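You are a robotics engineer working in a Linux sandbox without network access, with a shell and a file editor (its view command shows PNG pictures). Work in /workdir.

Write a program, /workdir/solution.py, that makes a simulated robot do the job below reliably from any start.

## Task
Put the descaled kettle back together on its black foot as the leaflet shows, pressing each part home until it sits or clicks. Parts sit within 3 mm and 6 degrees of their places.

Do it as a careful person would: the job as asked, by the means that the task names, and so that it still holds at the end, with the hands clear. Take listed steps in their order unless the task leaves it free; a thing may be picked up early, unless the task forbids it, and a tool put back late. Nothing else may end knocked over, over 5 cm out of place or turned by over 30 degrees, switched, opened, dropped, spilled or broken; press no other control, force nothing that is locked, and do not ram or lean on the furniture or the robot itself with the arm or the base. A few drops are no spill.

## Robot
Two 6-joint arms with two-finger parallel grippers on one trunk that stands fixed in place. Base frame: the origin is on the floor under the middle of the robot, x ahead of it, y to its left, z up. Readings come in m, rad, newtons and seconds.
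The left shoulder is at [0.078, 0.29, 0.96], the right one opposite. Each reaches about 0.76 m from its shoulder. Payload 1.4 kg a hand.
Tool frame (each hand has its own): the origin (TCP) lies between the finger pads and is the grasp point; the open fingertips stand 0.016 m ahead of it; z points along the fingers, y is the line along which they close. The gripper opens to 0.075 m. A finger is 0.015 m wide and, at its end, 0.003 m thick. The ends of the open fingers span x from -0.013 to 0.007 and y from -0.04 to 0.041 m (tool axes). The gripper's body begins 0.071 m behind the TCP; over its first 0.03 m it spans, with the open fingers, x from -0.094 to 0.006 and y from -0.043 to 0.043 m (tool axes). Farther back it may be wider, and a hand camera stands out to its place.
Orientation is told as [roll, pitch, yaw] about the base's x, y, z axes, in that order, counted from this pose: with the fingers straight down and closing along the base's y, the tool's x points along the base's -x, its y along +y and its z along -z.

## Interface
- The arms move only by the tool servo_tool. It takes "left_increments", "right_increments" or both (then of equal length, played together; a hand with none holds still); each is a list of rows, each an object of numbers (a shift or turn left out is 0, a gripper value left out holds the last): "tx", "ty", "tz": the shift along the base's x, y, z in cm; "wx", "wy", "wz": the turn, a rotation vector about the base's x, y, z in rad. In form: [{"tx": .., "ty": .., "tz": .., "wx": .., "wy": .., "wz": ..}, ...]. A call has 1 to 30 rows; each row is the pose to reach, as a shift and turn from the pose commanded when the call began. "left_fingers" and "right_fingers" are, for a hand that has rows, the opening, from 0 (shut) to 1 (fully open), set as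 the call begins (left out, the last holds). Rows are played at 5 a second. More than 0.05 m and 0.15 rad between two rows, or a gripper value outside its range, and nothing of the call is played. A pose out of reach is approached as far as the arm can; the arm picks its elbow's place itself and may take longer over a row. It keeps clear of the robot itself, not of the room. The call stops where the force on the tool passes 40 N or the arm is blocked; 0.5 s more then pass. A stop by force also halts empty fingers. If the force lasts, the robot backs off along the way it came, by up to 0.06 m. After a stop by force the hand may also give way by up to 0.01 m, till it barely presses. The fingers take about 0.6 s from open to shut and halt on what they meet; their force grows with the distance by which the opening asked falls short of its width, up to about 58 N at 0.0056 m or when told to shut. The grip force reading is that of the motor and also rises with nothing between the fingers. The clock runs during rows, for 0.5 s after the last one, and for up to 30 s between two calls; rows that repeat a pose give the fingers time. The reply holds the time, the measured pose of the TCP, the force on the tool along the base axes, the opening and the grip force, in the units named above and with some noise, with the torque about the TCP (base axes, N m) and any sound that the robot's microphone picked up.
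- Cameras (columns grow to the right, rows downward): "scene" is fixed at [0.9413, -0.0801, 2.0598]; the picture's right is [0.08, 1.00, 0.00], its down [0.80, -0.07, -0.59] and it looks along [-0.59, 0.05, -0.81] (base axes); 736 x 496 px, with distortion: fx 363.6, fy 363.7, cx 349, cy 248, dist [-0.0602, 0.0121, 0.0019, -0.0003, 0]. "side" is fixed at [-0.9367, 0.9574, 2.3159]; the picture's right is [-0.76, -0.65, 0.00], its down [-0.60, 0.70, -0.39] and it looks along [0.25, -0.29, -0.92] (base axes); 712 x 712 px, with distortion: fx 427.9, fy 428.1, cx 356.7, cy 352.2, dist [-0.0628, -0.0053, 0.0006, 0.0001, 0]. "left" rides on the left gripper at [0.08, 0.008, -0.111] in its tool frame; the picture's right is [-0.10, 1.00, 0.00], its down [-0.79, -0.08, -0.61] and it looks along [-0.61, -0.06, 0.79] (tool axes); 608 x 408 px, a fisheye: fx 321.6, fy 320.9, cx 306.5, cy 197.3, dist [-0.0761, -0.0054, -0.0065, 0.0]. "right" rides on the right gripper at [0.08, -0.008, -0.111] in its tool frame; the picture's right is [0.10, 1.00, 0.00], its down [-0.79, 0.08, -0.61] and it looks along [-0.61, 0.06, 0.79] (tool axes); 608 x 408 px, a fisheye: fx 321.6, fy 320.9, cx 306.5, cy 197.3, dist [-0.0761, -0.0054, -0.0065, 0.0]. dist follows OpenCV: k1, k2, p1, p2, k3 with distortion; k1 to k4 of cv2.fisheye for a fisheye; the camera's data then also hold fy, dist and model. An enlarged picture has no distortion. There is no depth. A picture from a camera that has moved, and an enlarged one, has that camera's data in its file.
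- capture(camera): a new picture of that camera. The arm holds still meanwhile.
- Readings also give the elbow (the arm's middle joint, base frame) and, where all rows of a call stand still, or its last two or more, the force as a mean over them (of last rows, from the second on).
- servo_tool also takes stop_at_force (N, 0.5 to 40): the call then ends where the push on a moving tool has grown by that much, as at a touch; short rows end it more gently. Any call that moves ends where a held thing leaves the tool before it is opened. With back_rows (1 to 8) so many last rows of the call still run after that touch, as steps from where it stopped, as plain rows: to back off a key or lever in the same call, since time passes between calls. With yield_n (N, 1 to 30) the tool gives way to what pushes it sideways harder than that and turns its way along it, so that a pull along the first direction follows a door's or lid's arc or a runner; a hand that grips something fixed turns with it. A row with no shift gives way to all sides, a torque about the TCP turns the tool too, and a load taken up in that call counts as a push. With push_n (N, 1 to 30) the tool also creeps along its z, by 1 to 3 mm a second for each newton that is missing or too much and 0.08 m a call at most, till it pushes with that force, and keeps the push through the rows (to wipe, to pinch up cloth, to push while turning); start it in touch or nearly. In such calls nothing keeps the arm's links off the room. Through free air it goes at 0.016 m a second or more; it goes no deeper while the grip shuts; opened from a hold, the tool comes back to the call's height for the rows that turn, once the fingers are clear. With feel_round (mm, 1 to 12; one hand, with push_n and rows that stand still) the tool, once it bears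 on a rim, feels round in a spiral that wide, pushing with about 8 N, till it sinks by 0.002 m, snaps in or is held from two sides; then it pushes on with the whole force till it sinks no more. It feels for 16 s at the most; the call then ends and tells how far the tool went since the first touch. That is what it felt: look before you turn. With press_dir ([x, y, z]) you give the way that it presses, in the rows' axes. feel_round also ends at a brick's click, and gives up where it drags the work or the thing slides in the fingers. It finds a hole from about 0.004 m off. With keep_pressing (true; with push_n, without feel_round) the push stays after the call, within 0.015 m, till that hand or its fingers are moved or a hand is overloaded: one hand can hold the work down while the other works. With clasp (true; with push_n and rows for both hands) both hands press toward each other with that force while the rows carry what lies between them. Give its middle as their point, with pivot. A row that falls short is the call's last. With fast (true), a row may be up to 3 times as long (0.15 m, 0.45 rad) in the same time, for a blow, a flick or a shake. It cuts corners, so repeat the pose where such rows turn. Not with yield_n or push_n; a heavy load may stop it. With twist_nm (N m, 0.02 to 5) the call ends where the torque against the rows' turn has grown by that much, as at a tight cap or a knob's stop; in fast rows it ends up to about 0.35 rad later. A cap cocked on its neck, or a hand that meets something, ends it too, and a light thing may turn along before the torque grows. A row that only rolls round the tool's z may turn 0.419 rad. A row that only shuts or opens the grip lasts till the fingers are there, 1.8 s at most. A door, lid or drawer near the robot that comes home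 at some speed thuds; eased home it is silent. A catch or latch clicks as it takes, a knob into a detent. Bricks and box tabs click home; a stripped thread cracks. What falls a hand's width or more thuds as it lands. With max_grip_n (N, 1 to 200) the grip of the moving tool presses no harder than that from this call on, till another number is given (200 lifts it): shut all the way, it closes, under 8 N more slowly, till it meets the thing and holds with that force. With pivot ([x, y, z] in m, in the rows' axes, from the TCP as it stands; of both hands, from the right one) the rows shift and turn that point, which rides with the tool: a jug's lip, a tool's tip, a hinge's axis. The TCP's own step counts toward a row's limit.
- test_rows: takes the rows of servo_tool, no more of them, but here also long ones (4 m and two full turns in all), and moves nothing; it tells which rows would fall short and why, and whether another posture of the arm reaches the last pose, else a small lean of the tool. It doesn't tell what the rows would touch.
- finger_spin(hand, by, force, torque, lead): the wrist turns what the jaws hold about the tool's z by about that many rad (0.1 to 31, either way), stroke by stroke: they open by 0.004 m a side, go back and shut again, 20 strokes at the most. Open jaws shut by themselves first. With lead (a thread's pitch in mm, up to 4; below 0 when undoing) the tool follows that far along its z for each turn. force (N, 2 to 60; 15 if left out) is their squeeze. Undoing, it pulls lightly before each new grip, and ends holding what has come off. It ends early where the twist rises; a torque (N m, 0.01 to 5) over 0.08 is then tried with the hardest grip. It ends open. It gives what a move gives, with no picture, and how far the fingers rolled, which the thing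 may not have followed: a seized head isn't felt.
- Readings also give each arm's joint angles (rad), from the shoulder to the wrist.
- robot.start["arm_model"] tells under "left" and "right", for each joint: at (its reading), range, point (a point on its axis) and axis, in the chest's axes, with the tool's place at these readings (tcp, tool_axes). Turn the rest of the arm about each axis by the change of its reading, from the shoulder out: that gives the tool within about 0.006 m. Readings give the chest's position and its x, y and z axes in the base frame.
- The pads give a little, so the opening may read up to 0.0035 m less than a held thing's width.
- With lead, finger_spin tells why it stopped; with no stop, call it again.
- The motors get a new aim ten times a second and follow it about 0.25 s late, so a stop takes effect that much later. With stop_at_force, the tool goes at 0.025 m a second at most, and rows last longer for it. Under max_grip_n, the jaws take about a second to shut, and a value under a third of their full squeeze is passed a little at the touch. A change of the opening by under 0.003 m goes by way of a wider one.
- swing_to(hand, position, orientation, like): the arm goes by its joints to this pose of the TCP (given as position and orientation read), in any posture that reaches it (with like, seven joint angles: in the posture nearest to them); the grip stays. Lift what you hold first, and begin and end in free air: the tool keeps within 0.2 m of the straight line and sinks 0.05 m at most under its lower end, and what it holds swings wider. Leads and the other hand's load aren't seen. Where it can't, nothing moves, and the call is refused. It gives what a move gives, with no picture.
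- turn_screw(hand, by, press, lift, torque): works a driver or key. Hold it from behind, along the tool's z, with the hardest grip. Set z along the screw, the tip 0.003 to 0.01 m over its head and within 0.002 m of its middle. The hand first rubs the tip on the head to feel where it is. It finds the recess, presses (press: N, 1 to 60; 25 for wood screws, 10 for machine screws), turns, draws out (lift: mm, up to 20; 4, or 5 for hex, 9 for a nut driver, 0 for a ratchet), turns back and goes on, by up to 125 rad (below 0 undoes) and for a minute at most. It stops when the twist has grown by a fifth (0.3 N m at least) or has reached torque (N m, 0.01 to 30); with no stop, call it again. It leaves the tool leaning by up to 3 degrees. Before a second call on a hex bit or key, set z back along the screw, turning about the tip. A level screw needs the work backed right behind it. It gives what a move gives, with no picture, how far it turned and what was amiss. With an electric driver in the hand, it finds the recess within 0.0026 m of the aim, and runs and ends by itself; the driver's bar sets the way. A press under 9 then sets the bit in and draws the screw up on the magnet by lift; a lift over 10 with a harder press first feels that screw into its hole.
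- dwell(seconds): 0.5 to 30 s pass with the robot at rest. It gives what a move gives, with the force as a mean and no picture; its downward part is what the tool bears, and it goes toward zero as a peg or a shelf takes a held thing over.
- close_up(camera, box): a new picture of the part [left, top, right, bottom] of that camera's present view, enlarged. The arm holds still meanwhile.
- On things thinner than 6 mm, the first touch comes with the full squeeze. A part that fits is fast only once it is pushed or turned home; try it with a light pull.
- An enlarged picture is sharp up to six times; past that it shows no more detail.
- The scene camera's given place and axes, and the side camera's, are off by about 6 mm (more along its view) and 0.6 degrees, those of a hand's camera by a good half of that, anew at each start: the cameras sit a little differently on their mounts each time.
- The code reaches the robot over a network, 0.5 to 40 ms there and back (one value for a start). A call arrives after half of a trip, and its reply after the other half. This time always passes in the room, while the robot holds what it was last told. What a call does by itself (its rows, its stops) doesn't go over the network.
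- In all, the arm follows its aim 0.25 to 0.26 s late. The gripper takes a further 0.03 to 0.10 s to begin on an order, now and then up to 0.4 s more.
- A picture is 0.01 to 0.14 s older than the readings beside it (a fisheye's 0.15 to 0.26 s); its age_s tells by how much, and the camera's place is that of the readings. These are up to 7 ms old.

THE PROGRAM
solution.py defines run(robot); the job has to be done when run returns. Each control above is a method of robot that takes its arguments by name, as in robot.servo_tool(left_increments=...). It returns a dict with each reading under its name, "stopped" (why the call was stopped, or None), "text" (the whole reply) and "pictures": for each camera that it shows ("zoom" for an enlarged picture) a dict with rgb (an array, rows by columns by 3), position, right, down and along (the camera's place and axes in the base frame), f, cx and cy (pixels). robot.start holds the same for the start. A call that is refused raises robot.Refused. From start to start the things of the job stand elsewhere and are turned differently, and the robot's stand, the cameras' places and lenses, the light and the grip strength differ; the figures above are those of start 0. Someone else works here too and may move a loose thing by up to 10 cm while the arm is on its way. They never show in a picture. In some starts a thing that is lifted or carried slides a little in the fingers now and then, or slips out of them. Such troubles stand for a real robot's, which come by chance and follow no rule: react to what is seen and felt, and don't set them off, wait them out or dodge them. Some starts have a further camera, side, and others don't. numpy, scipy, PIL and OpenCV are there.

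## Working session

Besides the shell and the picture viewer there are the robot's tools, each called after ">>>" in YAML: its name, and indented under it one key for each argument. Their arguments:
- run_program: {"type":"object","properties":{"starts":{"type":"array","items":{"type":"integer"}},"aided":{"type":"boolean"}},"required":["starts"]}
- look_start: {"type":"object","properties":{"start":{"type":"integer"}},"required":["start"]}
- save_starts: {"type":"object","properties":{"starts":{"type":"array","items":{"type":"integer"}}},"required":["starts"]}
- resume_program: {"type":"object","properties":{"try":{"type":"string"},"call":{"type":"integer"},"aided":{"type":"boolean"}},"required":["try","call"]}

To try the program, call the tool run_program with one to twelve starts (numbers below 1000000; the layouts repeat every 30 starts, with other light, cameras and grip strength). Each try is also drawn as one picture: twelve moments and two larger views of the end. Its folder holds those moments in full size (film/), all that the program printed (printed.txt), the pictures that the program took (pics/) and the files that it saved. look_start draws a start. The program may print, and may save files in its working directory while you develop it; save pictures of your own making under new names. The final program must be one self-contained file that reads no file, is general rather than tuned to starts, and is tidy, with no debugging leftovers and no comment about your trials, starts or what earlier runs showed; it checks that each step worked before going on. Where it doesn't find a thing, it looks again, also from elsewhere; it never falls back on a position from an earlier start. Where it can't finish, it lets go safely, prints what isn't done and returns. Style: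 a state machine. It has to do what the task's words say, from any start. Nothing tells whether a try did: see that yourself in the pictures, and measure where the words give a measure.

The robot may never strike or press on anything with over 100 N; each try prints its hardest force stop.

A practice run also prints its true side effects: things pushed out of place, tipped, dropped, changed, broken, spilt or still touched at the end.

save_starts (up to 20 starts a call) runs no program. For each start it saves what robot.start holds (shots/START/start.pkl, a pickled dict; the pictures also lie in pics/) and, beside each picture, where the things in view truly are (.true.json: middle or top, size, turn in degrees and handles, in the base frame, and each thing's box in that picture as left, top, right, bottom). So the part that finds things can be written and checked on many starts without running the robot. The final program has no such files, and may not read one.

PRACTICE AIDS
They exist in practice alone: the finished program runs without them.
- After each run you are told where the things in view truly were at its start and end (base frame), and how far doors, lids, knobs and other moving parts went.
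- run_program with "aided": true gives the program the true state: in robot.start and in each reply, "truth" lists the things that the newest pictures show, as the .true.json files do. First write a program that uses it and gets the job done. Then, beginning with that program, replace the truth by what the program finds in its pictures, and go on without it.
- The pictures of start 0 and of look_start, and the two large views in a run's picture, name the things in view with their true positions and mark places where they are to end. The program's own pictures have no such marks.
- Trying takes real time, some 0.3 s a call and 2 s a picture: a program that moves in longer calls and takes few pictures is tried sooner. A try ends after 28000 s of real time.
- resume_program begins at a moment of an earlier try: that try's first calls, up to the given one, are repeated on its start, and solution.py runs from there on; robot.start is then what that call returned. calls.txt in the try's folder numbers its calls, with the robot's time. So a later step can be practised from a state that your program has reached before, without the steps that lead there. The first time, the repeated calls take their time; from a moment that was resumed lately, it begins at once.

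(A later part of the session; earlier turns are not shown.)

View /workdir/runs/002_start0/film.png

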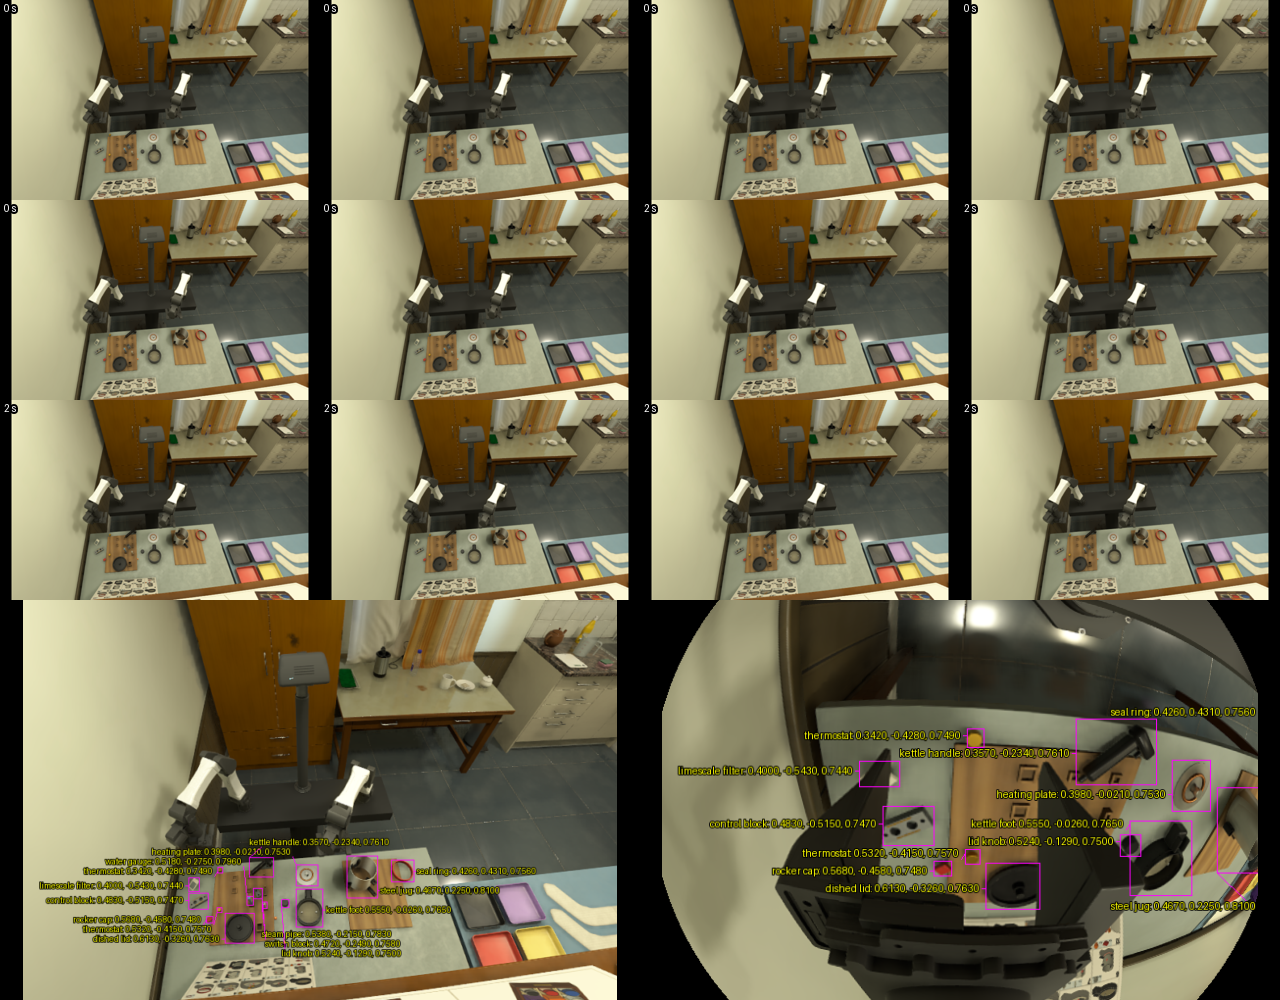

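View /workdir/runs/002_start0/pics/001_zoom.png

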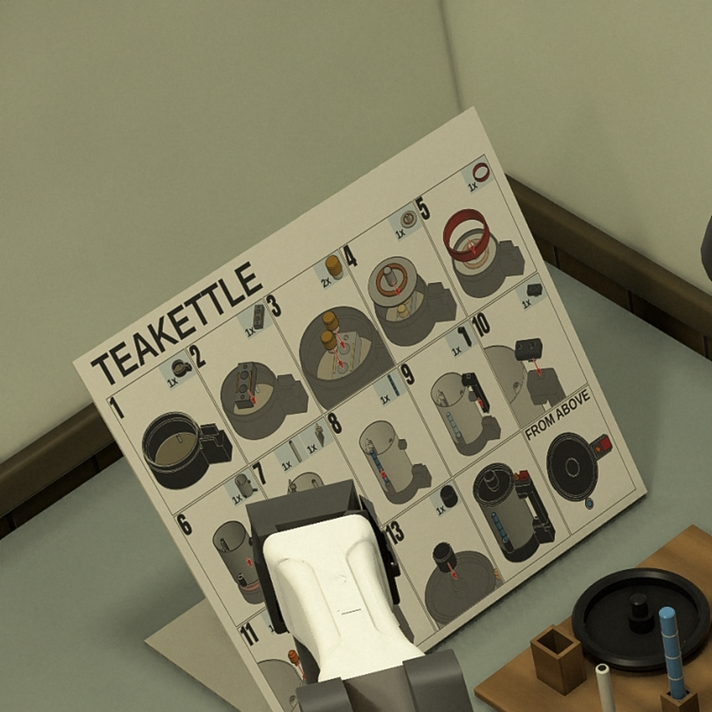

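View /workdir/runs/002_start0/pics/003_zoom.png

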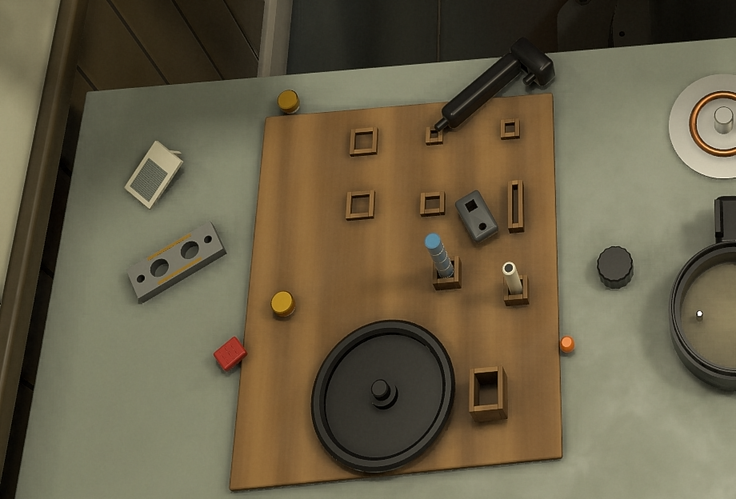

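View /workdir/runs/002_start0/pics/004_zoom.png

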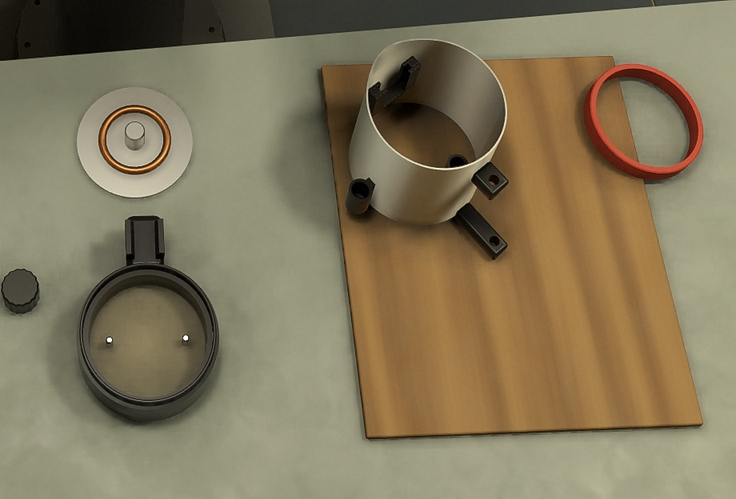

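View /workdir/runs/002_start0/pics/005_zoom.png

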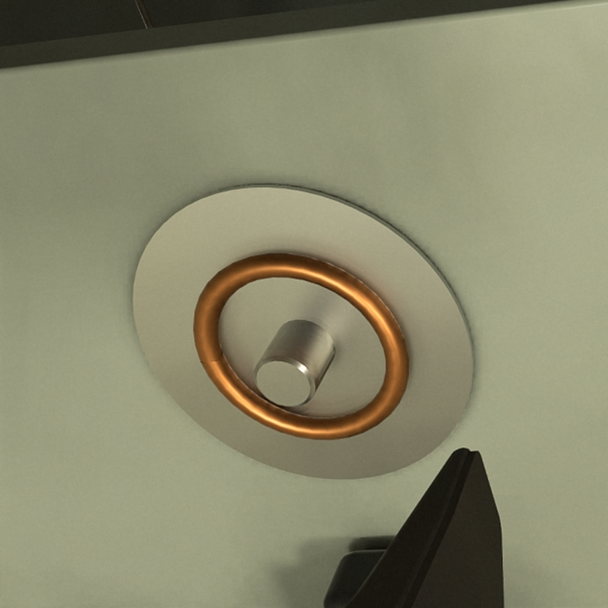

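```bash
cd /workdir; cat > tools.py <<'E'
import json,glob,pickle,numpy as np,cv2
def truth(s):
    out={}
    best=[]
    for f in glob.glob(f'shots/{s}/pics/*.true.json'):
        for t in json.load(open(f))['things']:
            k=(t['name'],tuple(t['centre']))
            out[k]=t
    return list(out.values())
def tile(ims,cols,size=None):
    ims=[cv2.imread(i) if isinstance(i,str) else i for i in ims]
    if size is None: size=(ims[0].shape[1],ims[0].shape[0])
    o=[]
    for i in ims:
        s=min(size[0]/i.shape[1],size[1]/i.shape[0])
        j=cv2.resize(i,None,fx=s,fy=s,interpolation=cv2.INTER_AREA if s<1 else cv2.INTER_CUBIC)[:size[1],:size[0]]
        k=np.zeros((size[1],size[0],3),np.uint8);k[:j.shape[0],:j.shape[1]]=j;o.append(k)
    while len(o)%cols:o.append(np.zeros_like(o[0]))
    return np.vstack([np.hstack(o[i:i+cols]) for i in range(0,len(o),cols)])
E
python3 -c "
from tools import *
from collections import defaultdict
D=defaultdict(list)
for s in range(20):
    for t in truth(s): D[t['name']].append((s,t))
for n,l in D.items():
    print(n,len(l),set(tuple(t['size']) for s,t in l))
    print('  ',' | '.join('%d: %.2f %.2f %.3f y%d t%d'%(s,*t['centre'],t['yaw'],t['tilt']) for s,t in l))
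for s in range(20):
    d=pickle.load(open(f'shots/{s}/start.pkl','rb'))
    print(s,d['chest position'],[(c,p['rgb'].shape[:2],p['f'],p.get('model')[0],np.round(p['position'],2).tolist() if c[0]=='s' else '') for c,p in d['pictures'].items()])
cv2.imwrite('/tmp/a.png',tile([f'shots/{s}/pics/000_scene.png' for s in range(12)],3,(600,404)))
"
```

```text
kettle foot 20 {(0.158, 0.115, 0.05)}
   0: 0.56 -0.03 0.765 y176 t0 | 1: 0.62 -0.01 0.765 y-14 t0 | 2: 0.45 0.03 0.765 y-30 t0 | 3: 0.49 -0.12 0.765 y-30 t0 | 4: 0.49 -0.08 0.765 y91 t0 | 5: 0.46 -0.14 0.765 y25 t0 | 6: 0.60 -0.03 0.765 y1 t0 | 7: 0.55 -0.02 0.765 y-8 t0 | 8: 0.40 -0.13 0.765 y1 t0 | 9: 0.52 -0.03 0.765 y-121 t0 | 10: 0.50 0.06 0.765 y-171 t0 | 11: 0.59 -0.06 0.765 y67 t0 | 12: 0.59 0.02 0.765 y-14 t0 | 13: 0.48 0.01 0.765 y93 t0 | 14: 0.39 -0.04 0.765 y-76 t0 | 15: 0.52 0.13 0.765 y-101 t0 | 16: 0.50 0.01 0.765 y-89 t0 | 17: 0.55 -0.10 0.765 y85 t0 | 18: 0.31 0.05 0.765 y145 t0 | 19: 0.49 -0.09 0.765 y4 t0
control block 20 {(0.03, 0.078, 0.014)}
   0: 0.48 -0.52 0.747 y-151 t0 | 1: 0.43 -0.54 0.747 y-137 t0 | 2: 0.52 -0.45 0.747 y2 t0 | 3: 0.36 -0.48 0.755 y176 t0 | 4: 0.30 -0.47 0.755 y58 t11 | 5: 0.34 -0.46 0.752 y-173 t16 | 6: 0.50 -0.34 0.755 y176 t0 | 7: 0.42 -0.52 0.752 y-76 t11 | 8: 0.45 -0.64 0.747 y-2 t0 | 9: 0.32 -0.44 0.755 y-90 t0 | 10: 0.34 -0.03 0.747 y83 t0 | 11: 0.33 -0.57 0.752 y-157 t7 | 12: 0.45 -0.50 0.747 y48 t0 | 13: 0.39 -0.19 0.747 y125 t0 | 14: 0.29 -0.19 0.747 y81 t0 | 15: 0.31 -0.33 0.755 y59 t0 | 16: 0.44 -0.54 0.747 y47 t0 | 17: 0.38 -0.35 0.755 y175 t0 | 18: 0.25 -0.43 0.754 y32 t13 | 19: 0.43 -0.58 0.747 y-148 t0
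heating plate 20 {(0.103, 0.103, 0.026)}
   0: 0.40 -0.02 0.753 y-92 t0 | 1: 0.41 0.11 0.758 y2 t6 | 2: 0.29 0.20 0.761 y-110 t0 | 3: 0.37 0.12 0.761 y109 t0 | 4: 0.39 0.13 0.761 y-37 t0 | 5: 0.39 0.09 0.761 y-81 t0 | 6: 0.40 0.07 0.753 y12 t0 | 7: 0.39 0.11 0.760 y-91 t8 | 8: 0.39 0.05 0.761 y156 t9 | 9: 0.36 0.18 0.761 y-175 t0 | 10: 0.31 0.16 0.757 y59 t5 | 11: 0.34 0.04 0.758 y-76 t5 | 12: 0.64 0.18 0.761 y-69 t0 | 13: 0.34 0.14 0.761 y-105 t0 | 14: 0.59 0.02 0.753 y125 t0 | 15: 0.33 0.15 0.753 y-90 t0 | 16: 0.31 0.12 0.757 y34 t5 | 17: 0.49 0.16 0.761 y-159 t0 | 18: 0.48 0.41 0.761 y82 t0 | 19: 0.41 0.07 0.759 y167 t7
seal ring 20 {(0.103, 0.103, 0.018)}
   0: 0.43 0.43 0.756 y-108 t8 | 1: 0.38 0.32 0.757 y-168 t0 | 2: 0.32 0.48 0.754 y106 t6 | 3: 0.41 0.38 0.756 y121 t8 | 4: 0.48 0.34 0.757 y29 t0 | 5: 0.41 0.29 0.757 y-142 t0 | 6: 0.40 0.43 0.755 y55 t7 | 7: 0.47 0.24 0.757 y168 t0 | 8: 0.52 0.33 0.756 y90 t8 | 9: 0.39 0.45 0.755 y131 t7 | 10: 0.35 0.41 0.757 y18 t0 | 11: 0.39 0.22 0.757 y88 t0 | 12: 0.41 0.42 0.757 y-126 t0 | 13: 0.54 0.38 0.756 y-27 t8 | 14: 0.32 0.25 0.757 y-20 t0 | 15: 0.37 0.34 0.757 y57 t0 | 16: 0.34 0.36 0.757 y-47 t0 | 17: 0.33 0.34 0.757 y100 t0 | 18: 0.33 0.43 0.757 y-12 t0 | 19: 0.43 0.26 0.757 y-130 t0
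limescale filter 20 {(0.02, 0.034, 0.05)}
   0: 0.40 -0.54 0.744 y139 t67 | 1: 0.40 -0.25 0.752 y148 t67 | 2: 0.32 0.03 0.744 y111 t67 | 3: 0.64 -0.08 0.744 y-161 t67 | 4: 0.44 -0.46 0.752 y-112 t67 | 5: 0.61 -0.15 0.744 y-68 t67 | 6: 0.33 -0.37 0.748 y-22 t90 | 7: 0.48 -0.18 0.744 y132 t67 | 8: 0.42 -0.38 0.752 y-120 t67 | 9: 0.33 -0.04 0.744 y2 t67 | 10: 0.23 0.03 0.744 y45 t67 | 11: 0.37 -0.19 0.744 y93 t67 | 12: 0.42 0.02 0.744 y-144 t67 | 13: 0.28 -0.05 0.744 y118 t67 | 14: 0.29 -0.58 0.744 y-164 t67 | 15: 0.37 -0.11 0.752 y-55 t67 | 16: 0.46 -0.42 0.752 y177 t67 | 17: 0.45 -0.06 0.744 y156 t67 | 18: 0.48 0.01 0.744 y21 t67 | 19: 0.54 -0.48 0.752 y-171 t67
steam pipe 20 {(0.011, 0.011, 0.07)}
   0: 0.54 -0.21 0.783 y-90 t0 | 1: 0.54 -0.21 0.783 y-90 t0 | 2: 0.44 -0.17 0.783 y-90 t0 | 3: 0.49 -0.27 0.783 y-90 t0 | 4: 0.49 -0.27 0.783 y-90 t0 | 5: 0.54 -0.32 0.783 y-90 t0 | 6: 0.54 -0.21 0.783 y-90 t0 | 7: 0.54 -0.27 0.783 y-90 t0 | 8: 0.54 -0.32 0.783 y-90 t0 | 9: 0.49 -0.22 0.783 y-92 t0 | 10: 0.44 -0.17 0.783 y-90 t0 | 11: 0.51 -0.30 0.783 y-89 t0 | 12: 0.54 -0.21 0.783 y-90 t0 | 13: 0.44 -0.27 0.783 y-90 t0 | 14: 0.44 -0.27 0.783 y-90 t0 | 15: 0.49 -0.12 0.783 y-90 t0 | 16: 0.49 -0.21 0.783 y-90 t0 | 17: 0.49 -0.27 0.783 y-90 t0 | 18: 0.44 -0.21 0.783 y-90 t0 | 19: 0.54 -0.27 0.783 y-90 t0
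water gauge 20 {(0.013, 0.013, 0.096)}
   0: 0.52 -0.28 0.796 y-90 t0 | 1: 0.52 -0.28 0.796 y-90 t0 | 2: 0.42 -0.23 0.796 y-90 t0 | 3: 0.47 -0.33 0.796 y-90 t0 | 4: 0.47 -0.33 0.796 y-90 t0 | 5: 0.52 -0.38 0.796 y-90 t0 | 6: 0.52 -0.28 0.796 y-90 t0 | 7: 0.52 -0.33 0.796 y-90 t0 | 8: 0.52 -0.38 0.796 y-90 t0 | 9: 0.47 -0.28 0.796 y-92 t0 | 10: 0.42 -0.23 0.796 y-90 t0 | 11: 0.49 -0.36 0.796 y-89 t0 | 12: 0.52 -0.28 0.796 y-90 t0 | 13: 0.42 -0.33 0.796 y-90 t0 | 14: 0.42 -0.33 0.796 y-90 t0 | 15: 0.47 -0.17 0.796 y-90 t0 | 16: 0.47 -0.28 0.796 y-90 t0 | 17: 0.47 -0.33 0.796 y-90 t0 | 18: 0.42 -0.28 0.796 y-90 t0 | 19: 0.52 -0.33 0.796 y-90 t0
thermostat 39 {(0.019, 0.019, 0.018)}
   0: 0.34 -0.43 0.749 y129 t0 | 0: 0.53 -0.41 0.757 y121 t0 | 1: 0.34 -0.32 0.749 y97 t0 | 1: 0.53 -0.13 0.749 y149 t0 | 2: 0.46 -0.11 0.749 y165 t0 | 2: 0.24 -0.21 0.749 y-168 t0 | 3: 0.55 -0.32 0.757 y114 t0 | 3: 0.29 -0.42 0.749 y-144 t0 | 4: 0.33 -0.25 0.757 y-127 t0 | 4: 0.39 -0.46 0.757 y-117 t0 | 5: 0.67 -0.29 0.757 y-148 t0 | 5: 0.37 -0.25 0.749 y-46 t0 | 6: 0.42 -0.06 0.749 y-145 t0 | 6: 0.33 -0.21 0.749 y-85 t90 | 7: 0.66 -0.38 0.757 y-123 t0 | 7: 0.57 -0.30 0.757 y161 t0 | 8: 0.58 -0.33 0.757 y72 t0 | 8: 0.55 -0.39 0.757 y68 t0 | 9: 0.36 -0.33 0.757 y-61 t0 | 9: 0.40 -0.12 0.749 y61 t0 | 10: 0.24 -0.04 0.749 y140 t0 | 10: 0.23 -0.33 0.749 y-83 t0 | 11: 0.31 -0.10 0.749 y-62 t0 | 11: 0.48 -0.43 0.757 y86 t0 | 12: 0.37 -0.06 0.749 y-48 t0 | 12: 0.34 -0.46 0.749 y-48 t90 | 13: 0.55 -0.41 0.757 y-62 t0 | 13: 0.52 -0.49 0.757 y-89 t0 | 14: 0.26 -0.35 0.757 y-12 t0 | 14: 0.58 -0.23 0.749 y-45 t0 | 15: 0.41 -0.35 0.757 y-56 t0 | 15: 0.64 -0.27 0.749 y93 t0 | 16: 0.32 -0.06 0.749 y108 t0 | 16: 0.45 -0.47 0.749 y12 t0 | 17: 0.34 -0.58 0.749 y-4 t0 | 17: 0.41 -0.51 0.749 y-114 t0 | 18: 0.51 -0.49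 0.749 y72 t0 | 19: 0.64 -0.20 0.749 y19 t0 | 19: 0.32 -0.06 0.749 y-168 t0
steel jug 20 {(0.163, 0.138, 0.125)}
   0: 0.47 0.23 0.810 y32 t0 | 1: 0.58 0.40 0.810 y-5 t0 | 2: 0.55 0.41 0.811 y-131 t7 | 3: 0.63 0.33 0.810 y27 t0 | 4: 0.58 0.14 0.810 y70 t0 | 5: 0.60 0.32 0.810 y76 t0 | 6: 0.63 0.28 0.810 y8 t0 | 7: 0.69 0.17 0.810 y-28 t0 | 8: 0.61 0.12 0.810 y161 t0 | 9: 0.62 0.37 0.811 y-178 t6 | 10: 0.59 0.44 0.810 y23 t0 | 11: 0.58 0.28 0.810 y-159 t0 | 12: 0.66 0.43 0.807 y101 t7 | 13: 0.59 0.20 0.809 y-99 t5 | 14: 0.53 0.24 0.810 y162 t0 | 15: 0.58 0.43 0.810 y-112 t0 | 16: 0.63 0.29 0.810 y-4 t0 | 17: 0.67 0.18 0.806 y76 t5 | 18: 0.59 0.22 0.809 y-67 t7 | 19: 0.62 0.14 0.810 y-174 t0
kettle handle 20 {(0.046, 0.028, 0.119)}
   0: 0.36 -0.23 0.761 y-138 t95 | 1: 0.62 -0.30 0.761 y112 t89 | 2: 0.28 -0.07 0.753 y164 t89 | 3: 0.31 -0.13 0.753 y91 t89 | 4: 0.45 -0.38 0.761 y107 t89 | 5: 0.58 0.03 0.758 y27 t94 | 6: 0.50 -0.19 0.763 y-19 t88 | 7: 0.55 -0.15 0.753 y98 t89 | 8: 0.56 -0.24 0.753 y145 t89 | 9: 0.39 0.02 0.753 y-87 t89 | 10: 0.33 -0.36 0.761 y115 t89 | 11: 0.41 -0.35 0.761 y78 t89 | 12: 0.45 -0.37 0.761 y-53 t89 | 13: 0.36 -0.29 0.773 y-51 t88 | 14: 0.25 -0.44 0.760 y-124 t96 | 15: 0.28 -0.22 0.756 y-84 t100 | 16: 0.57 -0.17 0.758 y100 t88 | 17: 0.33 -0.21 0.753 y115 t89 | 18: 0.47 -0.16 0.757 y29 t83 | 19: 0.43 -0.33 0.769 y68 t94
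switch block 20 {(0.042, 0.024, 0.021)}
   0: 0.47 -0.25 0.758 y-153 t0 | 1: 0.33 -0.42 0.750 y-136 t0 | 2: 0.38 -0.10 0.750 y-96 t0 | 3: 0.45 0.00 0.750 y2 t0 | 4: 0.55 -0.20 0.750 y75 t0 | 5: 0.53 -0.26 0.750 y-160 t48 | 6: 0.39 -0.38 0.758 y-95 t0 | 7: 0.34 -0.40 0.750 y-112 t0 | 8: 0.37 -0.24 0.750 y-173 t0 | 9: 0.33 -0.11 0.750 y-118 t0 | 10: 0.53 -0.10 0.750 y-129 t0 | 11: 0.46 -0.08 0.750 y142 t0 | 12: 0.36 -0.14 0.750 y4 t0 | 13: 0.39 -0.10 0.750 y-118 t0 | 14: 0.35 -0.56 0.750 y-6 t0 | 15: 0.31 -0.04 0.750 y-42 t0 | 16: 0.40 -0.10 0.750 y-9 t0 | 17: 0.31 -0.41 0.758 y-81 t0 | 18: 0.30 -0.27 0.758 y50 t0 | 19: 0.47 -0.42 0.758 y-41 t0
pilot lens 19 {(0.012, 0.012, 0.019)}
   0: 0.59 -0.17 0.749 y149 t0 | 1: 0.35 -0.20 0.757 y-31 t0 | 2: 0.22 -0.31 0.749 y92 t0 | 3: 0.63 -0.27 0.749 y141 t0 | 4: 0.44 -0.53 0.749 y105 t0 | 6: 0.40 -0.47 0.749 y-33 t0 | 7: 0.49 -0.31 0.757 y77 t0 | 8: 0.52 -0.11 0.749 y18 t0 | 9: 0.55 -0.21 0.757 y-118 t0 | 10: 0.30 0.07 0.749 y-161 t0 | 11: 0.33 -0.15 0.749 y-105 t0 | 12: 0.49 -0.08 0.749 y94 t0 | 13: 0.28 -0.12 0.749 y130 t0 | 14: 0.39 -0.15 0.749 y99 t0 | 15: 0.35 0.04 0.749 y-52 t0 | 16: 0.32 -0.33 0.757 y29 t0 | 17: 0.63 -0.31 0.749 y158 t0 | 18: 0.59 -0.24 0.749 y0 t0 | 19: 0.37 -0.04 0.749 y-58 t0
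rocker cap 20 {(0.022, 0.019, 0.017)}
   0: 0.57 -0.46 0.748 y-52 t0 | 1: 0.43 -0.27 0.756 y38 t0 | 2: 0.51 -0.12 0.748 y5 t0 | 3: 0.43 -0.51 0.748 y-88 t0 | 4: 0.62 -0.33 0.756 y93 t0 | 5: 0.41 -0.41 0.756 y9 t0 | 6: 0.36 -0.24 0.756 y-166 t0 | 7: 0.39 -0.44 0.756 y25 t0 | 8: 0.38 -0.61 0.748 y127 t0 | 9: 0.59 -0.31 0.756 y0 t0 | 10: 0.36 -0.44 0.748 y-96 t0 | 11: 0.34 -0.40 0.756 y-116 t0 | 12: 0.55 -0.15 0.748 y-16 t0 | 13: 0.41 -0.41 0.756 y66 t0 | 14: 0.26 -0.09 0.748 y-72 t0 | 15: 0.40 -0.41 0.748 y178 t0 | 16: 0.36 -0.25 0.756 y88 t0 | 17: 0.32 -0.15 0.748 y109 t0 | 18: 0.35 -0.11 0.748 y-33 t0 | 19: 0.35 -0.36 0.748 y78 t0
dished lid 20 {(0.119, 0.119, 0.03)}
   0: 0.61 -0.33 0.763 y-177 t0 | 1: 0.58 -0.43 0.763 y103 t0 | 2: 0.36 -0.41 0.762 y-7 t8 | 3: 0.57 -0.45 0.763 y95 t0 | 4: 0.57 -0.50 0.763 y101 t8 | 5: 0.61 -0.52 0.763 y104 t0 | 6: 0.60 -0.37 0.763 y-90 t0 | 7: 0.61 -0.52 0.761 y167 t6 | 8: 0.62 -0.54 0.763 y37 t0 | 9: 0.52 -0.48 0.761 y125 t6 | 10: 0.51 -0.35 0.763 y114 t0 | 11: 0.53 -0.57 0.760 y-108 t6 | 12: 0.62 -0.42 0.763 y165 t0 | 13: 0.40 -0.52 0.761 y-96 t7 | 14: 0.47 -0.53 0.760 y66 t6 | 15: 0.55 -0.27 0.763 y-90 t0 | 16: 0.55 -0.37 0.763 y-90 t0 | 17: 0.56 -0.41 0.763 y-178 t0 | 18: 0.50 -0.37 0.763 y-90 t0 | 19: 0.63 -0.46 0.763 y-176 t0
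lid knob 20 {(0.032, 0.032, 0.021)}
   0: 0.52 -0.13 0.750 y-39 t0 | 1: 0.39 -0.15 0.750 y86 t0 | 2: 0.57 -0.15 0.758 y-111 t0 | 3: 0.32 -0.22 0.755 y-4 t21 | 4: 0.36 -0.00 0.750 y127 t0 | 5: 0.46 -0.54 0.758 y-54 t0 | 6: 0.50 -0.46 0.756 y-106 t22 | 7: 0.35 -0.15 0.750 y26 t0 | 8: 0.45 -0.23 0.750 y49 t0 | 9: 0.62 -0.23 0.758 y53 t0 | 10: 0.24 -0.25 0.756 y115 t23 | 11: 0.43 -0.22 0.750 y94 t0 | 12: 0.36 -0.23 0.758 y-36 t0 | 13: 0.26 -0.49 0.758 y168 t0 | 14: 0.32 -0.34 0.758 y39 t0 | 15: 0.44 -0.01 0.750 y-57 t0 | 16: 0.59 -0.03 0.750 y-29 t0 | 17: 0.44 -0.21 0.750 y-174 t0 | 18: 0.32 -0.20 0.758 y122 t0 | 19: 0.62 -0.10 0.750 y-30 t0
teakettle parts board 2 {(0.27, 0.32, 0.008), (0.27, 0.32, 0.044)}
   5: 0.51 -0.41 0.762 y-90 t0 | 18: 0.42 0.30 0.744 y-91 t0
0 [-0.0, 0.0001, 0.9601] [('scene', (496, 736), 363.6, 'r', [0.94, -0.08, 2.06]), ('right', (408, 608), 321.6, 'f', ''), ('left', (408, 608), 321.6, 'f', ''), ('side', (712, 712), 427.9, 'r', [-0.94, 0.96, 2.32])]
1 [-0.0, 0.0, 0.9599] [('scene', (496, 736), 472.5, 'r', [0.99, 1.29, 2.08]), ('right', (408, 608), 321.6, 'f', ''), ('left', (408, 608), 321.6, 'f', ''), ('side', (712, 712), 395.2, 'r', [-0.23, 1.58, 1.89])]
2 [-0.0001, -0.0001, 0.9602] [('scene', (496, 736), 478.3, 'r', [0.9, 0.62, 2.02]), ('right', (408, 608), 321.6, 'f', ''), ('left', (408, 608), 321.6, 'f', ''), ('side', (712, 712), 419.4, 'r', [-1.41, 0.71, 2.26])]
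3 [-0.0001, 0.0001, 0.9602] [('scene', (496, 736), 372.3, 'r', [0.02, -0.0, 1.48]), ('right', (408, 608), 321.6, 'f', ''), ('left', (408, 608), 321.6, 'f', ''), ('side', (712, 712), 503.7, 'r', [0.96, 0.36, 2.03])]
4 [-0.0001, 0.0001, 0.9599] [('scene', (496, 736), 442.9, 'r', [0.65, 0.51, 2.29]), ('right', (408, 608), 321.6, 'f', ''), ('left', (408, 608), 321.6, 'f', ''), ('side', (712, 712), 410.5, 'r', [-0.35, 1.19, 2.29])]
5 [-0.0001, -0.0001, 0.9599] [('scene', (496, 736), 380.6, 'r', [0.51, 1.34, 1.79]), ('right', (408, 608), 321.6, 'f', ''), ('left', (408, 608), 321.6, 'f', ''), ('side', (712, 712), 479.5, 'r', [-1.57, 0.89, 1.79])]
6 [-0.0001, -0.0003, 0.96] [('scene', (496, 736), 306.3, 'r', [0.63, -0.3, 2.26]), ('right', (408, 608), 321.6, 'f', ''), ('left', (408, 608), 321.6, 'f', ''), ('side', (712, 712), 521.8, 'r', [-1.3, 1.28, 1.79])]
7 [0.0001, 0.0001, 0.9601] [('scene', (496, 736), 407.0, 'r', [0.84, 0.88, 1.96]), ('right', (408, 608), 321.6, 'f', ''), ('left', (408, 608), 321.6, 'f', ''), ('side', (712, 712), 480.8, 'r', [-1.1, 1.25, 1.96])]
8 [0.0001, -0.0001, 0.9601] [('scene', (496, 736), 384.4, 'r', [0.72, 0.7, 2.13]), ('right', (408, 608), 321.6, 'f', ''), ('left', (408, 608), 321.6, 'f', ''), ('side', (712, 712), 574.9, 'r', [-0.71, 2.12, 2.21])]
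9 [0.0, 0.0, 0.9599] [('scene', (496, 736), 468.1, 'r', [0.68, 1.58, 2.0]), ('right', (408, 608), 321.6, 'f', ''), ('left', (408, 608), 321.6, 'f', ''), ('side', (712, 712), 586.0, 'r', [-1.26, 1.58, 2.15])]
10 [0.0001, -0.0, 0.9602] [('scene', (496, 736), 362.0, 'r', [0.8, 0.33, 2.16]), ('right', (408, 608), 321.6, 'f', ''), ('left', (408, 608), 321.6, 'f', ''), ('side', (712, 712), 383.2, 'r', [-0.32, 1.89, 1.35])]
11 [0.0, 0.0001, 0.9603] [('scene', (496, 736), 399.9, 'r', [0.87, 0.64, 2.04]), ('right', (408, 608), 321.6, 'f', ''), ('left', (408, 608), 321.6, 'f', ''), ('side', (712, 712), 433.1, 'r', [-1.36, 0.98, 2.04])]
12 [0.0001, 0.0001, 0.9599] [('scene', (496, 736), 364.6, 'r', [0.82, 0.97, 1.9]), ('right', (408, 608), 321.6, 'f', ''), ('left', (408, 608), 321.6, 'f', ''), ('side', (712, 712), 442.4, 'r', [-0.6, 2.16, 1.34])]
13 [-0.0001, 0.0, 0.96] [('scene', (496, 736), 372.3, 'r', [0.76, 0.92, 1.9]), ('right', (408, 608), 321.6, 'f', ''), ('left', (408, 608), 321.6, 'f', ''), ('side', (712, 712), 411.2, 'r', [-0.67, 1.24, 2.21])]
14 [0.0002, -0.0, 0.9599] [('scene', (496, 736), 424.7, 'r', [0.02, -0.02, 1.48]), ('right', (408, 608), 321.6, 'f', ''), ('left', (408, 608), 321.6, 'f', ''), ('side', (712, 712), 403.6, 'r', [0.72, 1.03, 1.82])]
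15 [-0.0001, -0.0001, 0.96] [('scene', (496, 736), 415.1, 'r', [0.69, 0.54, 2.27]), ('right', (408, 608), 321.6, 'f', ''), ('left', (408, 608), 321.6, 'f', ''), ('side', (712, 712), 544.6, 'r', [-0.71, 2.67, 1.4])]
16 [0.0001, -0.0001, 0.9602] [('scene', (496, 736), 481.9, 'r', [0.96, 0.7, 1.95]), ('right', (408, 608), 321.6, 'f', ''), ('left', (408, 608), 321.6, 'f', ''), ('side', (712, 712), 396.0, 'r', [0.18, 1.47, 1.93])]
17 [-0.0001, 0.0, 0.9598] [('scene', (496, 736), 369.1, 'r', [0.91, -0.07, 2.12]), ('right', (408, 608), 321.6, 'f', ''), ('left', (408, 608), 321.6, 'f', ''), ('side', (712, 712), 465.6, 'r', [-0.7, 1.99, 1.76])]
18 [0.0, -0.0, 0.9601] [('scene', (496, 736), 335.3, 'r', [0.62, -0.05, 2.29]), ('right', (408, 608), 321.6, 'f', ''), ('left', (408, 608), 321.6, 'f', ''), ('side', (712, 712), 446.3, 'r', [-0.44, 2.21, 1.26])]
19 [0.0, 0.0001, 0.9602] [('scene', (496, 736), 432.2, 'r', [0.79, 0.28, 2.3]), ('right', (408, 608), 321.6, 'f', ''), ('left', (408, 608), 321.6, 'f', ''), ('side', (712, 712), 463.6, 'r', [-0.89, 1.01, 2.3])]
```

View /tmp/a.png

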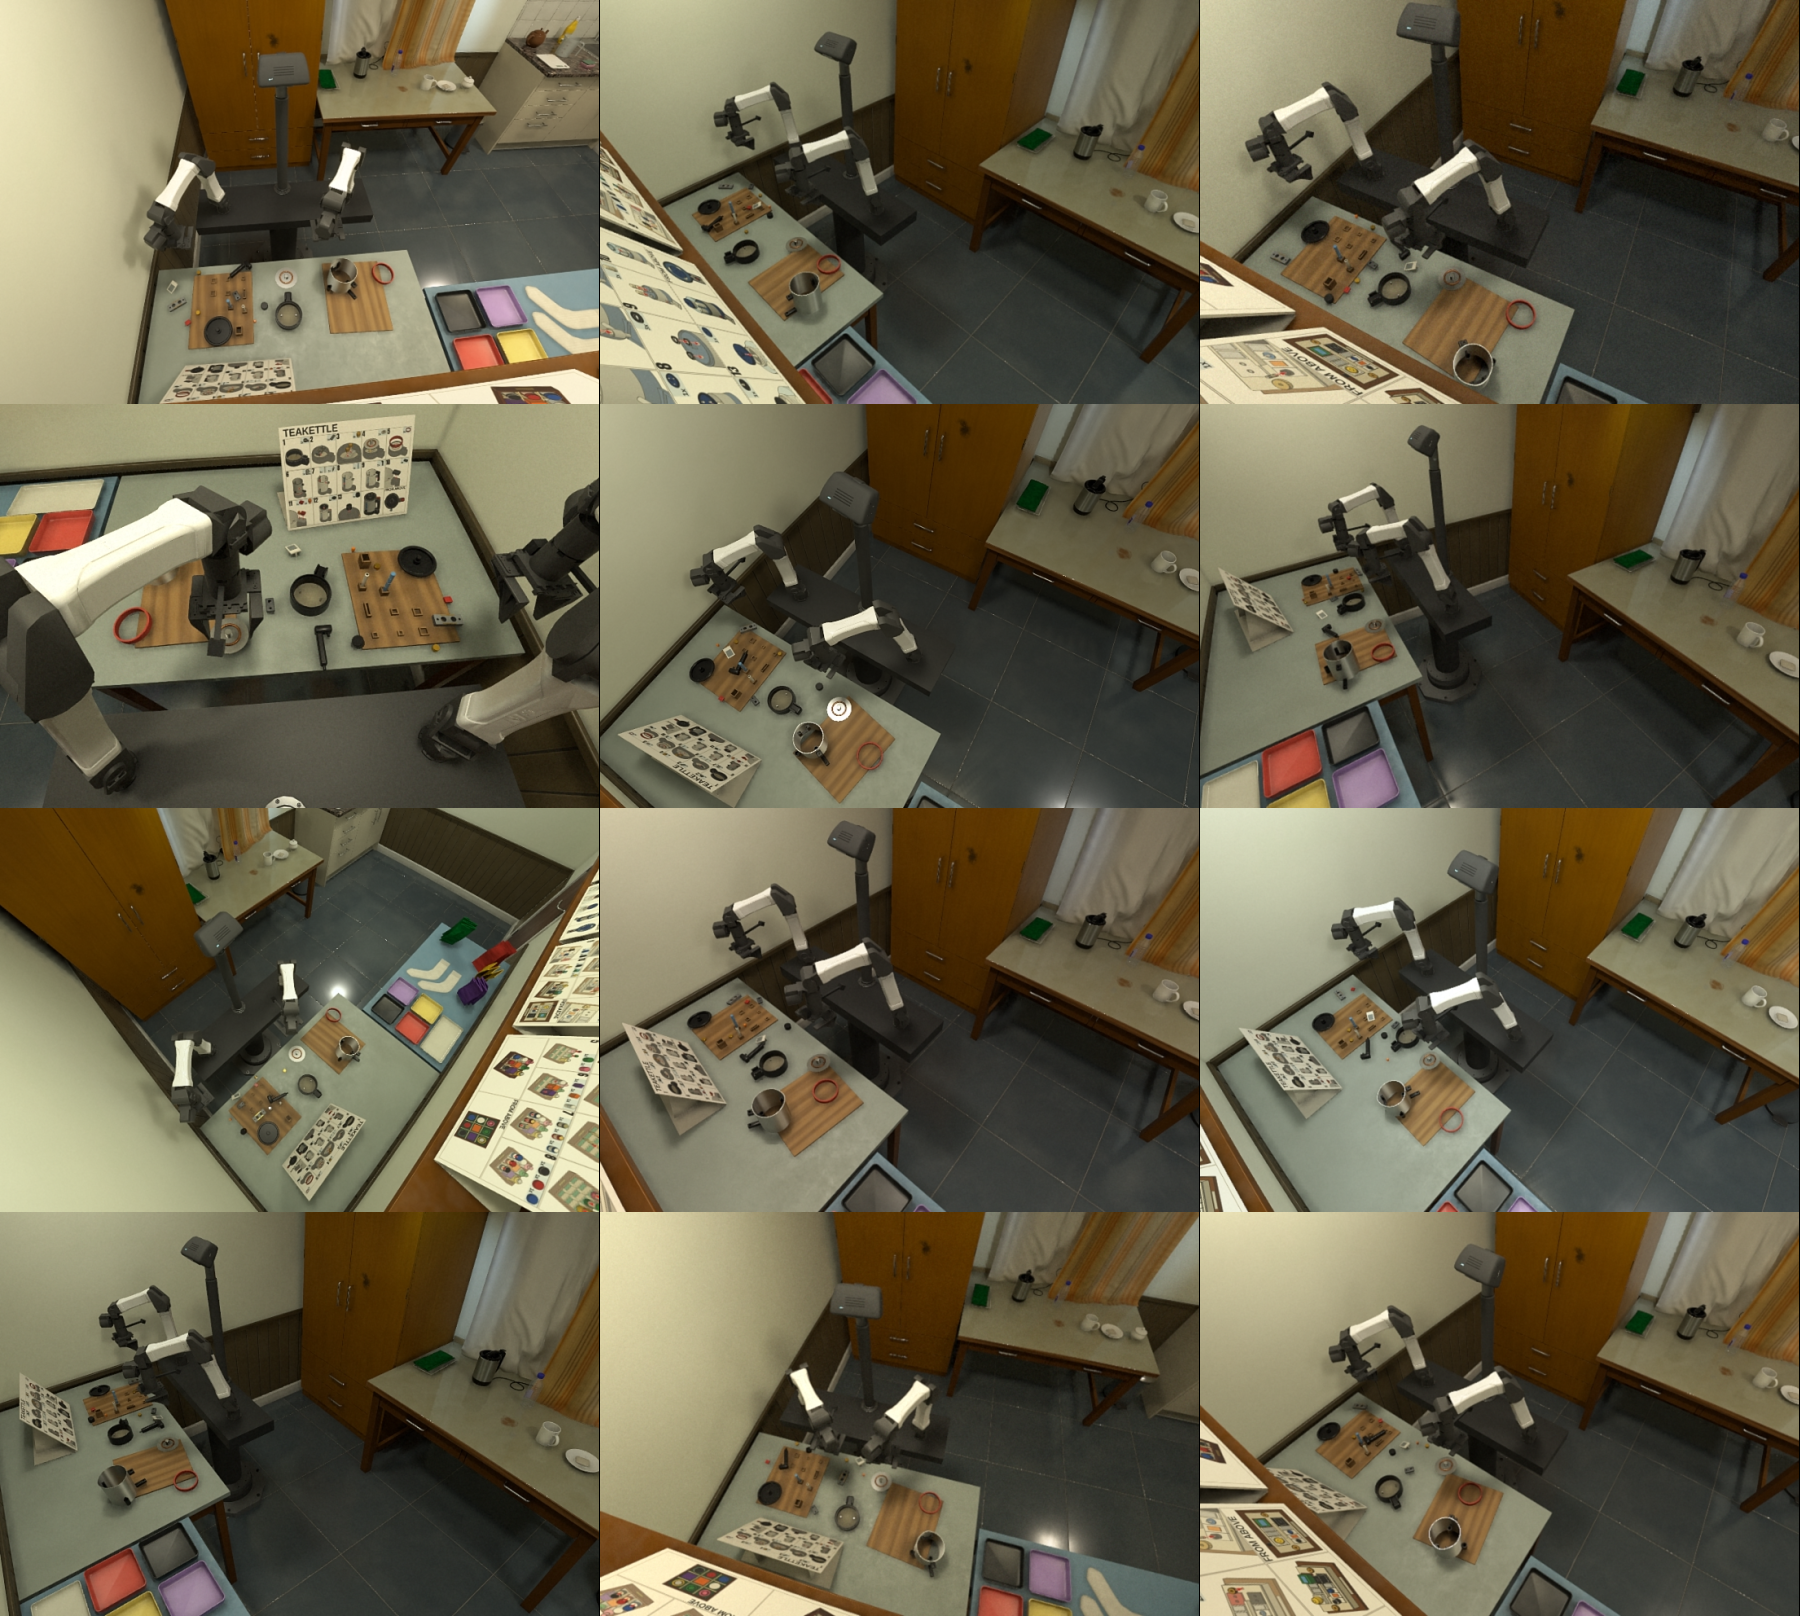

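```bash
cd /workdir; cat > solution.py <<'E'
def run(robot):
    for b in ([340,35,430,100],[420,30,510,95],[340,85,430,165],[420,80,510,160]):
        robot.close_up(camera="scene", box=b)
    r=robot.swing_to(hand="right", position=[0.58,-0.25,1.0], orientation=[0,-0.6,0])
    print(r["text"])
    r=robot.capture(camera="right")
    for y in (60,140,220):
        for x in (130,240,350):
            robot.close_up(camera="right", box=[x,y-50,x+130,y+50])
E
```

```text
(no output)
```

>>> run_program:
  starts: [3]
  aided: true

```text
start 3: the program ran to its end; ended at 2 s after 15 calls; force stops 0; side effects: none; picture: runs/003_start3/film.png
truly, at the start (base frame, m): kettle foot middle [0.487, -0.122, 0.765], turned -30.0 degrees; control block middle [0.364, -0.48, 0.755], turned 176.0 degrees; heating plate middle [0.368, 0.115, 0.761], turned 109.0 degrees; seal ring middle [0.415, 0.376, 0.756], turned 121.0 degrees; limescale filter middle [0.644, -0.081, 0.744], turned -161.0 degrees; steam pipe middle [0.488, -0.265, 0.783], turned -90.0 degrees; water gauge middle [0.468, -0.325, 0.796], turned -90.0 degrees; thermostat middle [0.554, -0.324, 0.757], turned 114.0 degrees; thermostat middle [0.288, -0.422, 0.749], turned -144.0 degrees; steel jug middle [0.628, 0.33, 0.81], turned 27.0 degrees; kettle handle middle [0.313, -0.134, 0.753], turned 91.0 degrees; switch block middle [0.449, 0.002, 0.75], turned 2.0 degrees; pilot lens middle [0.631, -0.268, 0.749], turned 141.0 degrees; rocker cap middle [0.429, -0.506, 0.748], turned -88.0 degrees; dished lid middle [0.568, -0.454, 0.763], turned 95.0 degrees; lid knob middle [0.321, -0.22, 0.755], turned -4.0 degrees
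truly, at the end (base frame, m): kettle foot middle [0.487, -0.122, 0.765], turned -30.0 degrees; control block middle [0.364, -0.48, 0.755], turned 176.0 degrees; heating plate middle [0.368, 0.115, 0.761], turned 109.0 degrees; seal ring middle [0.415, 0.376, 0.756], turned 121.0 degrees; limescale filter middle [0.644, -0.081, 0.744], turned -161.0 degrees; steam pipe middle [0.488, -0.265, 0.783], turned -90.0 degrees; water gauge middle [0.468, -0.325, 0.796], turned -90.0 degrees; thermostat middle [0.554, -0.324, 0.757], turned 114.0 degrees; thermostat middle [0.288, -0.422, 0.749], turned -144.0 degrees; steel jug middle [0.628, 0.33, 0.81], turned 27.0 degrees; kettle handle middle [0.313, -0.134, 0.753], turned 91.0 degrees; switch block middle [0.449, 0.002, 0.75], turned 2.0 degrees; pilot lens middle [0.631, -0.268, 0.749], turned 141.0 degrees; rocker cap middle [0.429, -0.506, 0.748], turned -88.0 degrees; dished lid middle [0.568, -0.454, 0.763], turned 95.0 degrees; lid knob middle [0.321, -0.22, 0.755], turned -4.0 degrees
time_s: 1.4
left_position: [0.2677, 0.064, 0.9671]
left_orientation: [-0.012, -0.007, -0.002]
left_contact_force: [0.3, -0.4, 0.5]
left_torque: [0.01, 0.0, 0.0]
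left_gripper_width: 0.0749
left_grasp_force: 0.1
left_joint angles: [0.752, 0.267, 0.0, 1.571, 1.29, 1.566, 0.75]
left_elbow: [0.126, 0.2389, 1.2148]
right_position: [0.5768, -0.245, 0.9988]
right_orientation: [0.004, -0.6, 0.012]
right_contact_force: [-4.6, 0.9, -2.5]
right_torque: [0.03, 0.01, 0.02]
right_gripper_width: 0.0749
right_grasp_force: 0.0
right_joint angles: [0.117, 0.618, 0.0, 1.005, 0.922, 1.627, 0.087]
right_elbow: [0.232, -0.2799, 1.1748]
chest position: [-0.0001, 0.0002, 0.9602]
chest axes: [[1.0, 0.0002, 0.0], [-0.0002, 1.0, 0.0], [0.0, 0.0, 1.0]]
head pan, tilt: [-0.072, 1.051]
```

```bash
cd /workdir; ls runs/003_start3/pics | grep png | tr '\n' ' '; python3 -c "
from tools import *
cv2.imwrite('/tmp/a.png',tile([f'runs/003_start3/pics/00{s}_zoom.png' for s in range(1,5)],2,(900,760)))
import pickle;print(pickle.load(open('shots/3/start.pkl','rb'))['text'][-200:])
"
```

```text
000_left.png 000_right.png 000_scene.png 000_side.png 001_zoom.png 002_zoom.png 003_zoom.png 004_zoom.png 006_right.png 007_zoom.png 008_zoom.png 009_zoom.png 010_zoom.png 011_zoom.png 012_zoom.png 013_zoom.png 014_zoom.png 015_zoom.png 62, 1.393, 1.581, -0.665]
right_elbow: [0.092, -0.325, 1.2229]
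chest position: [-0.0001, 0.0001, 0.9602]
chest axes: [[1.0, 0.0, 0.0], [0.0, 1.0, 0.0], [0.0, 0.0, 1.0]]
head pan, tilt: [-0.072, 1.051]
```

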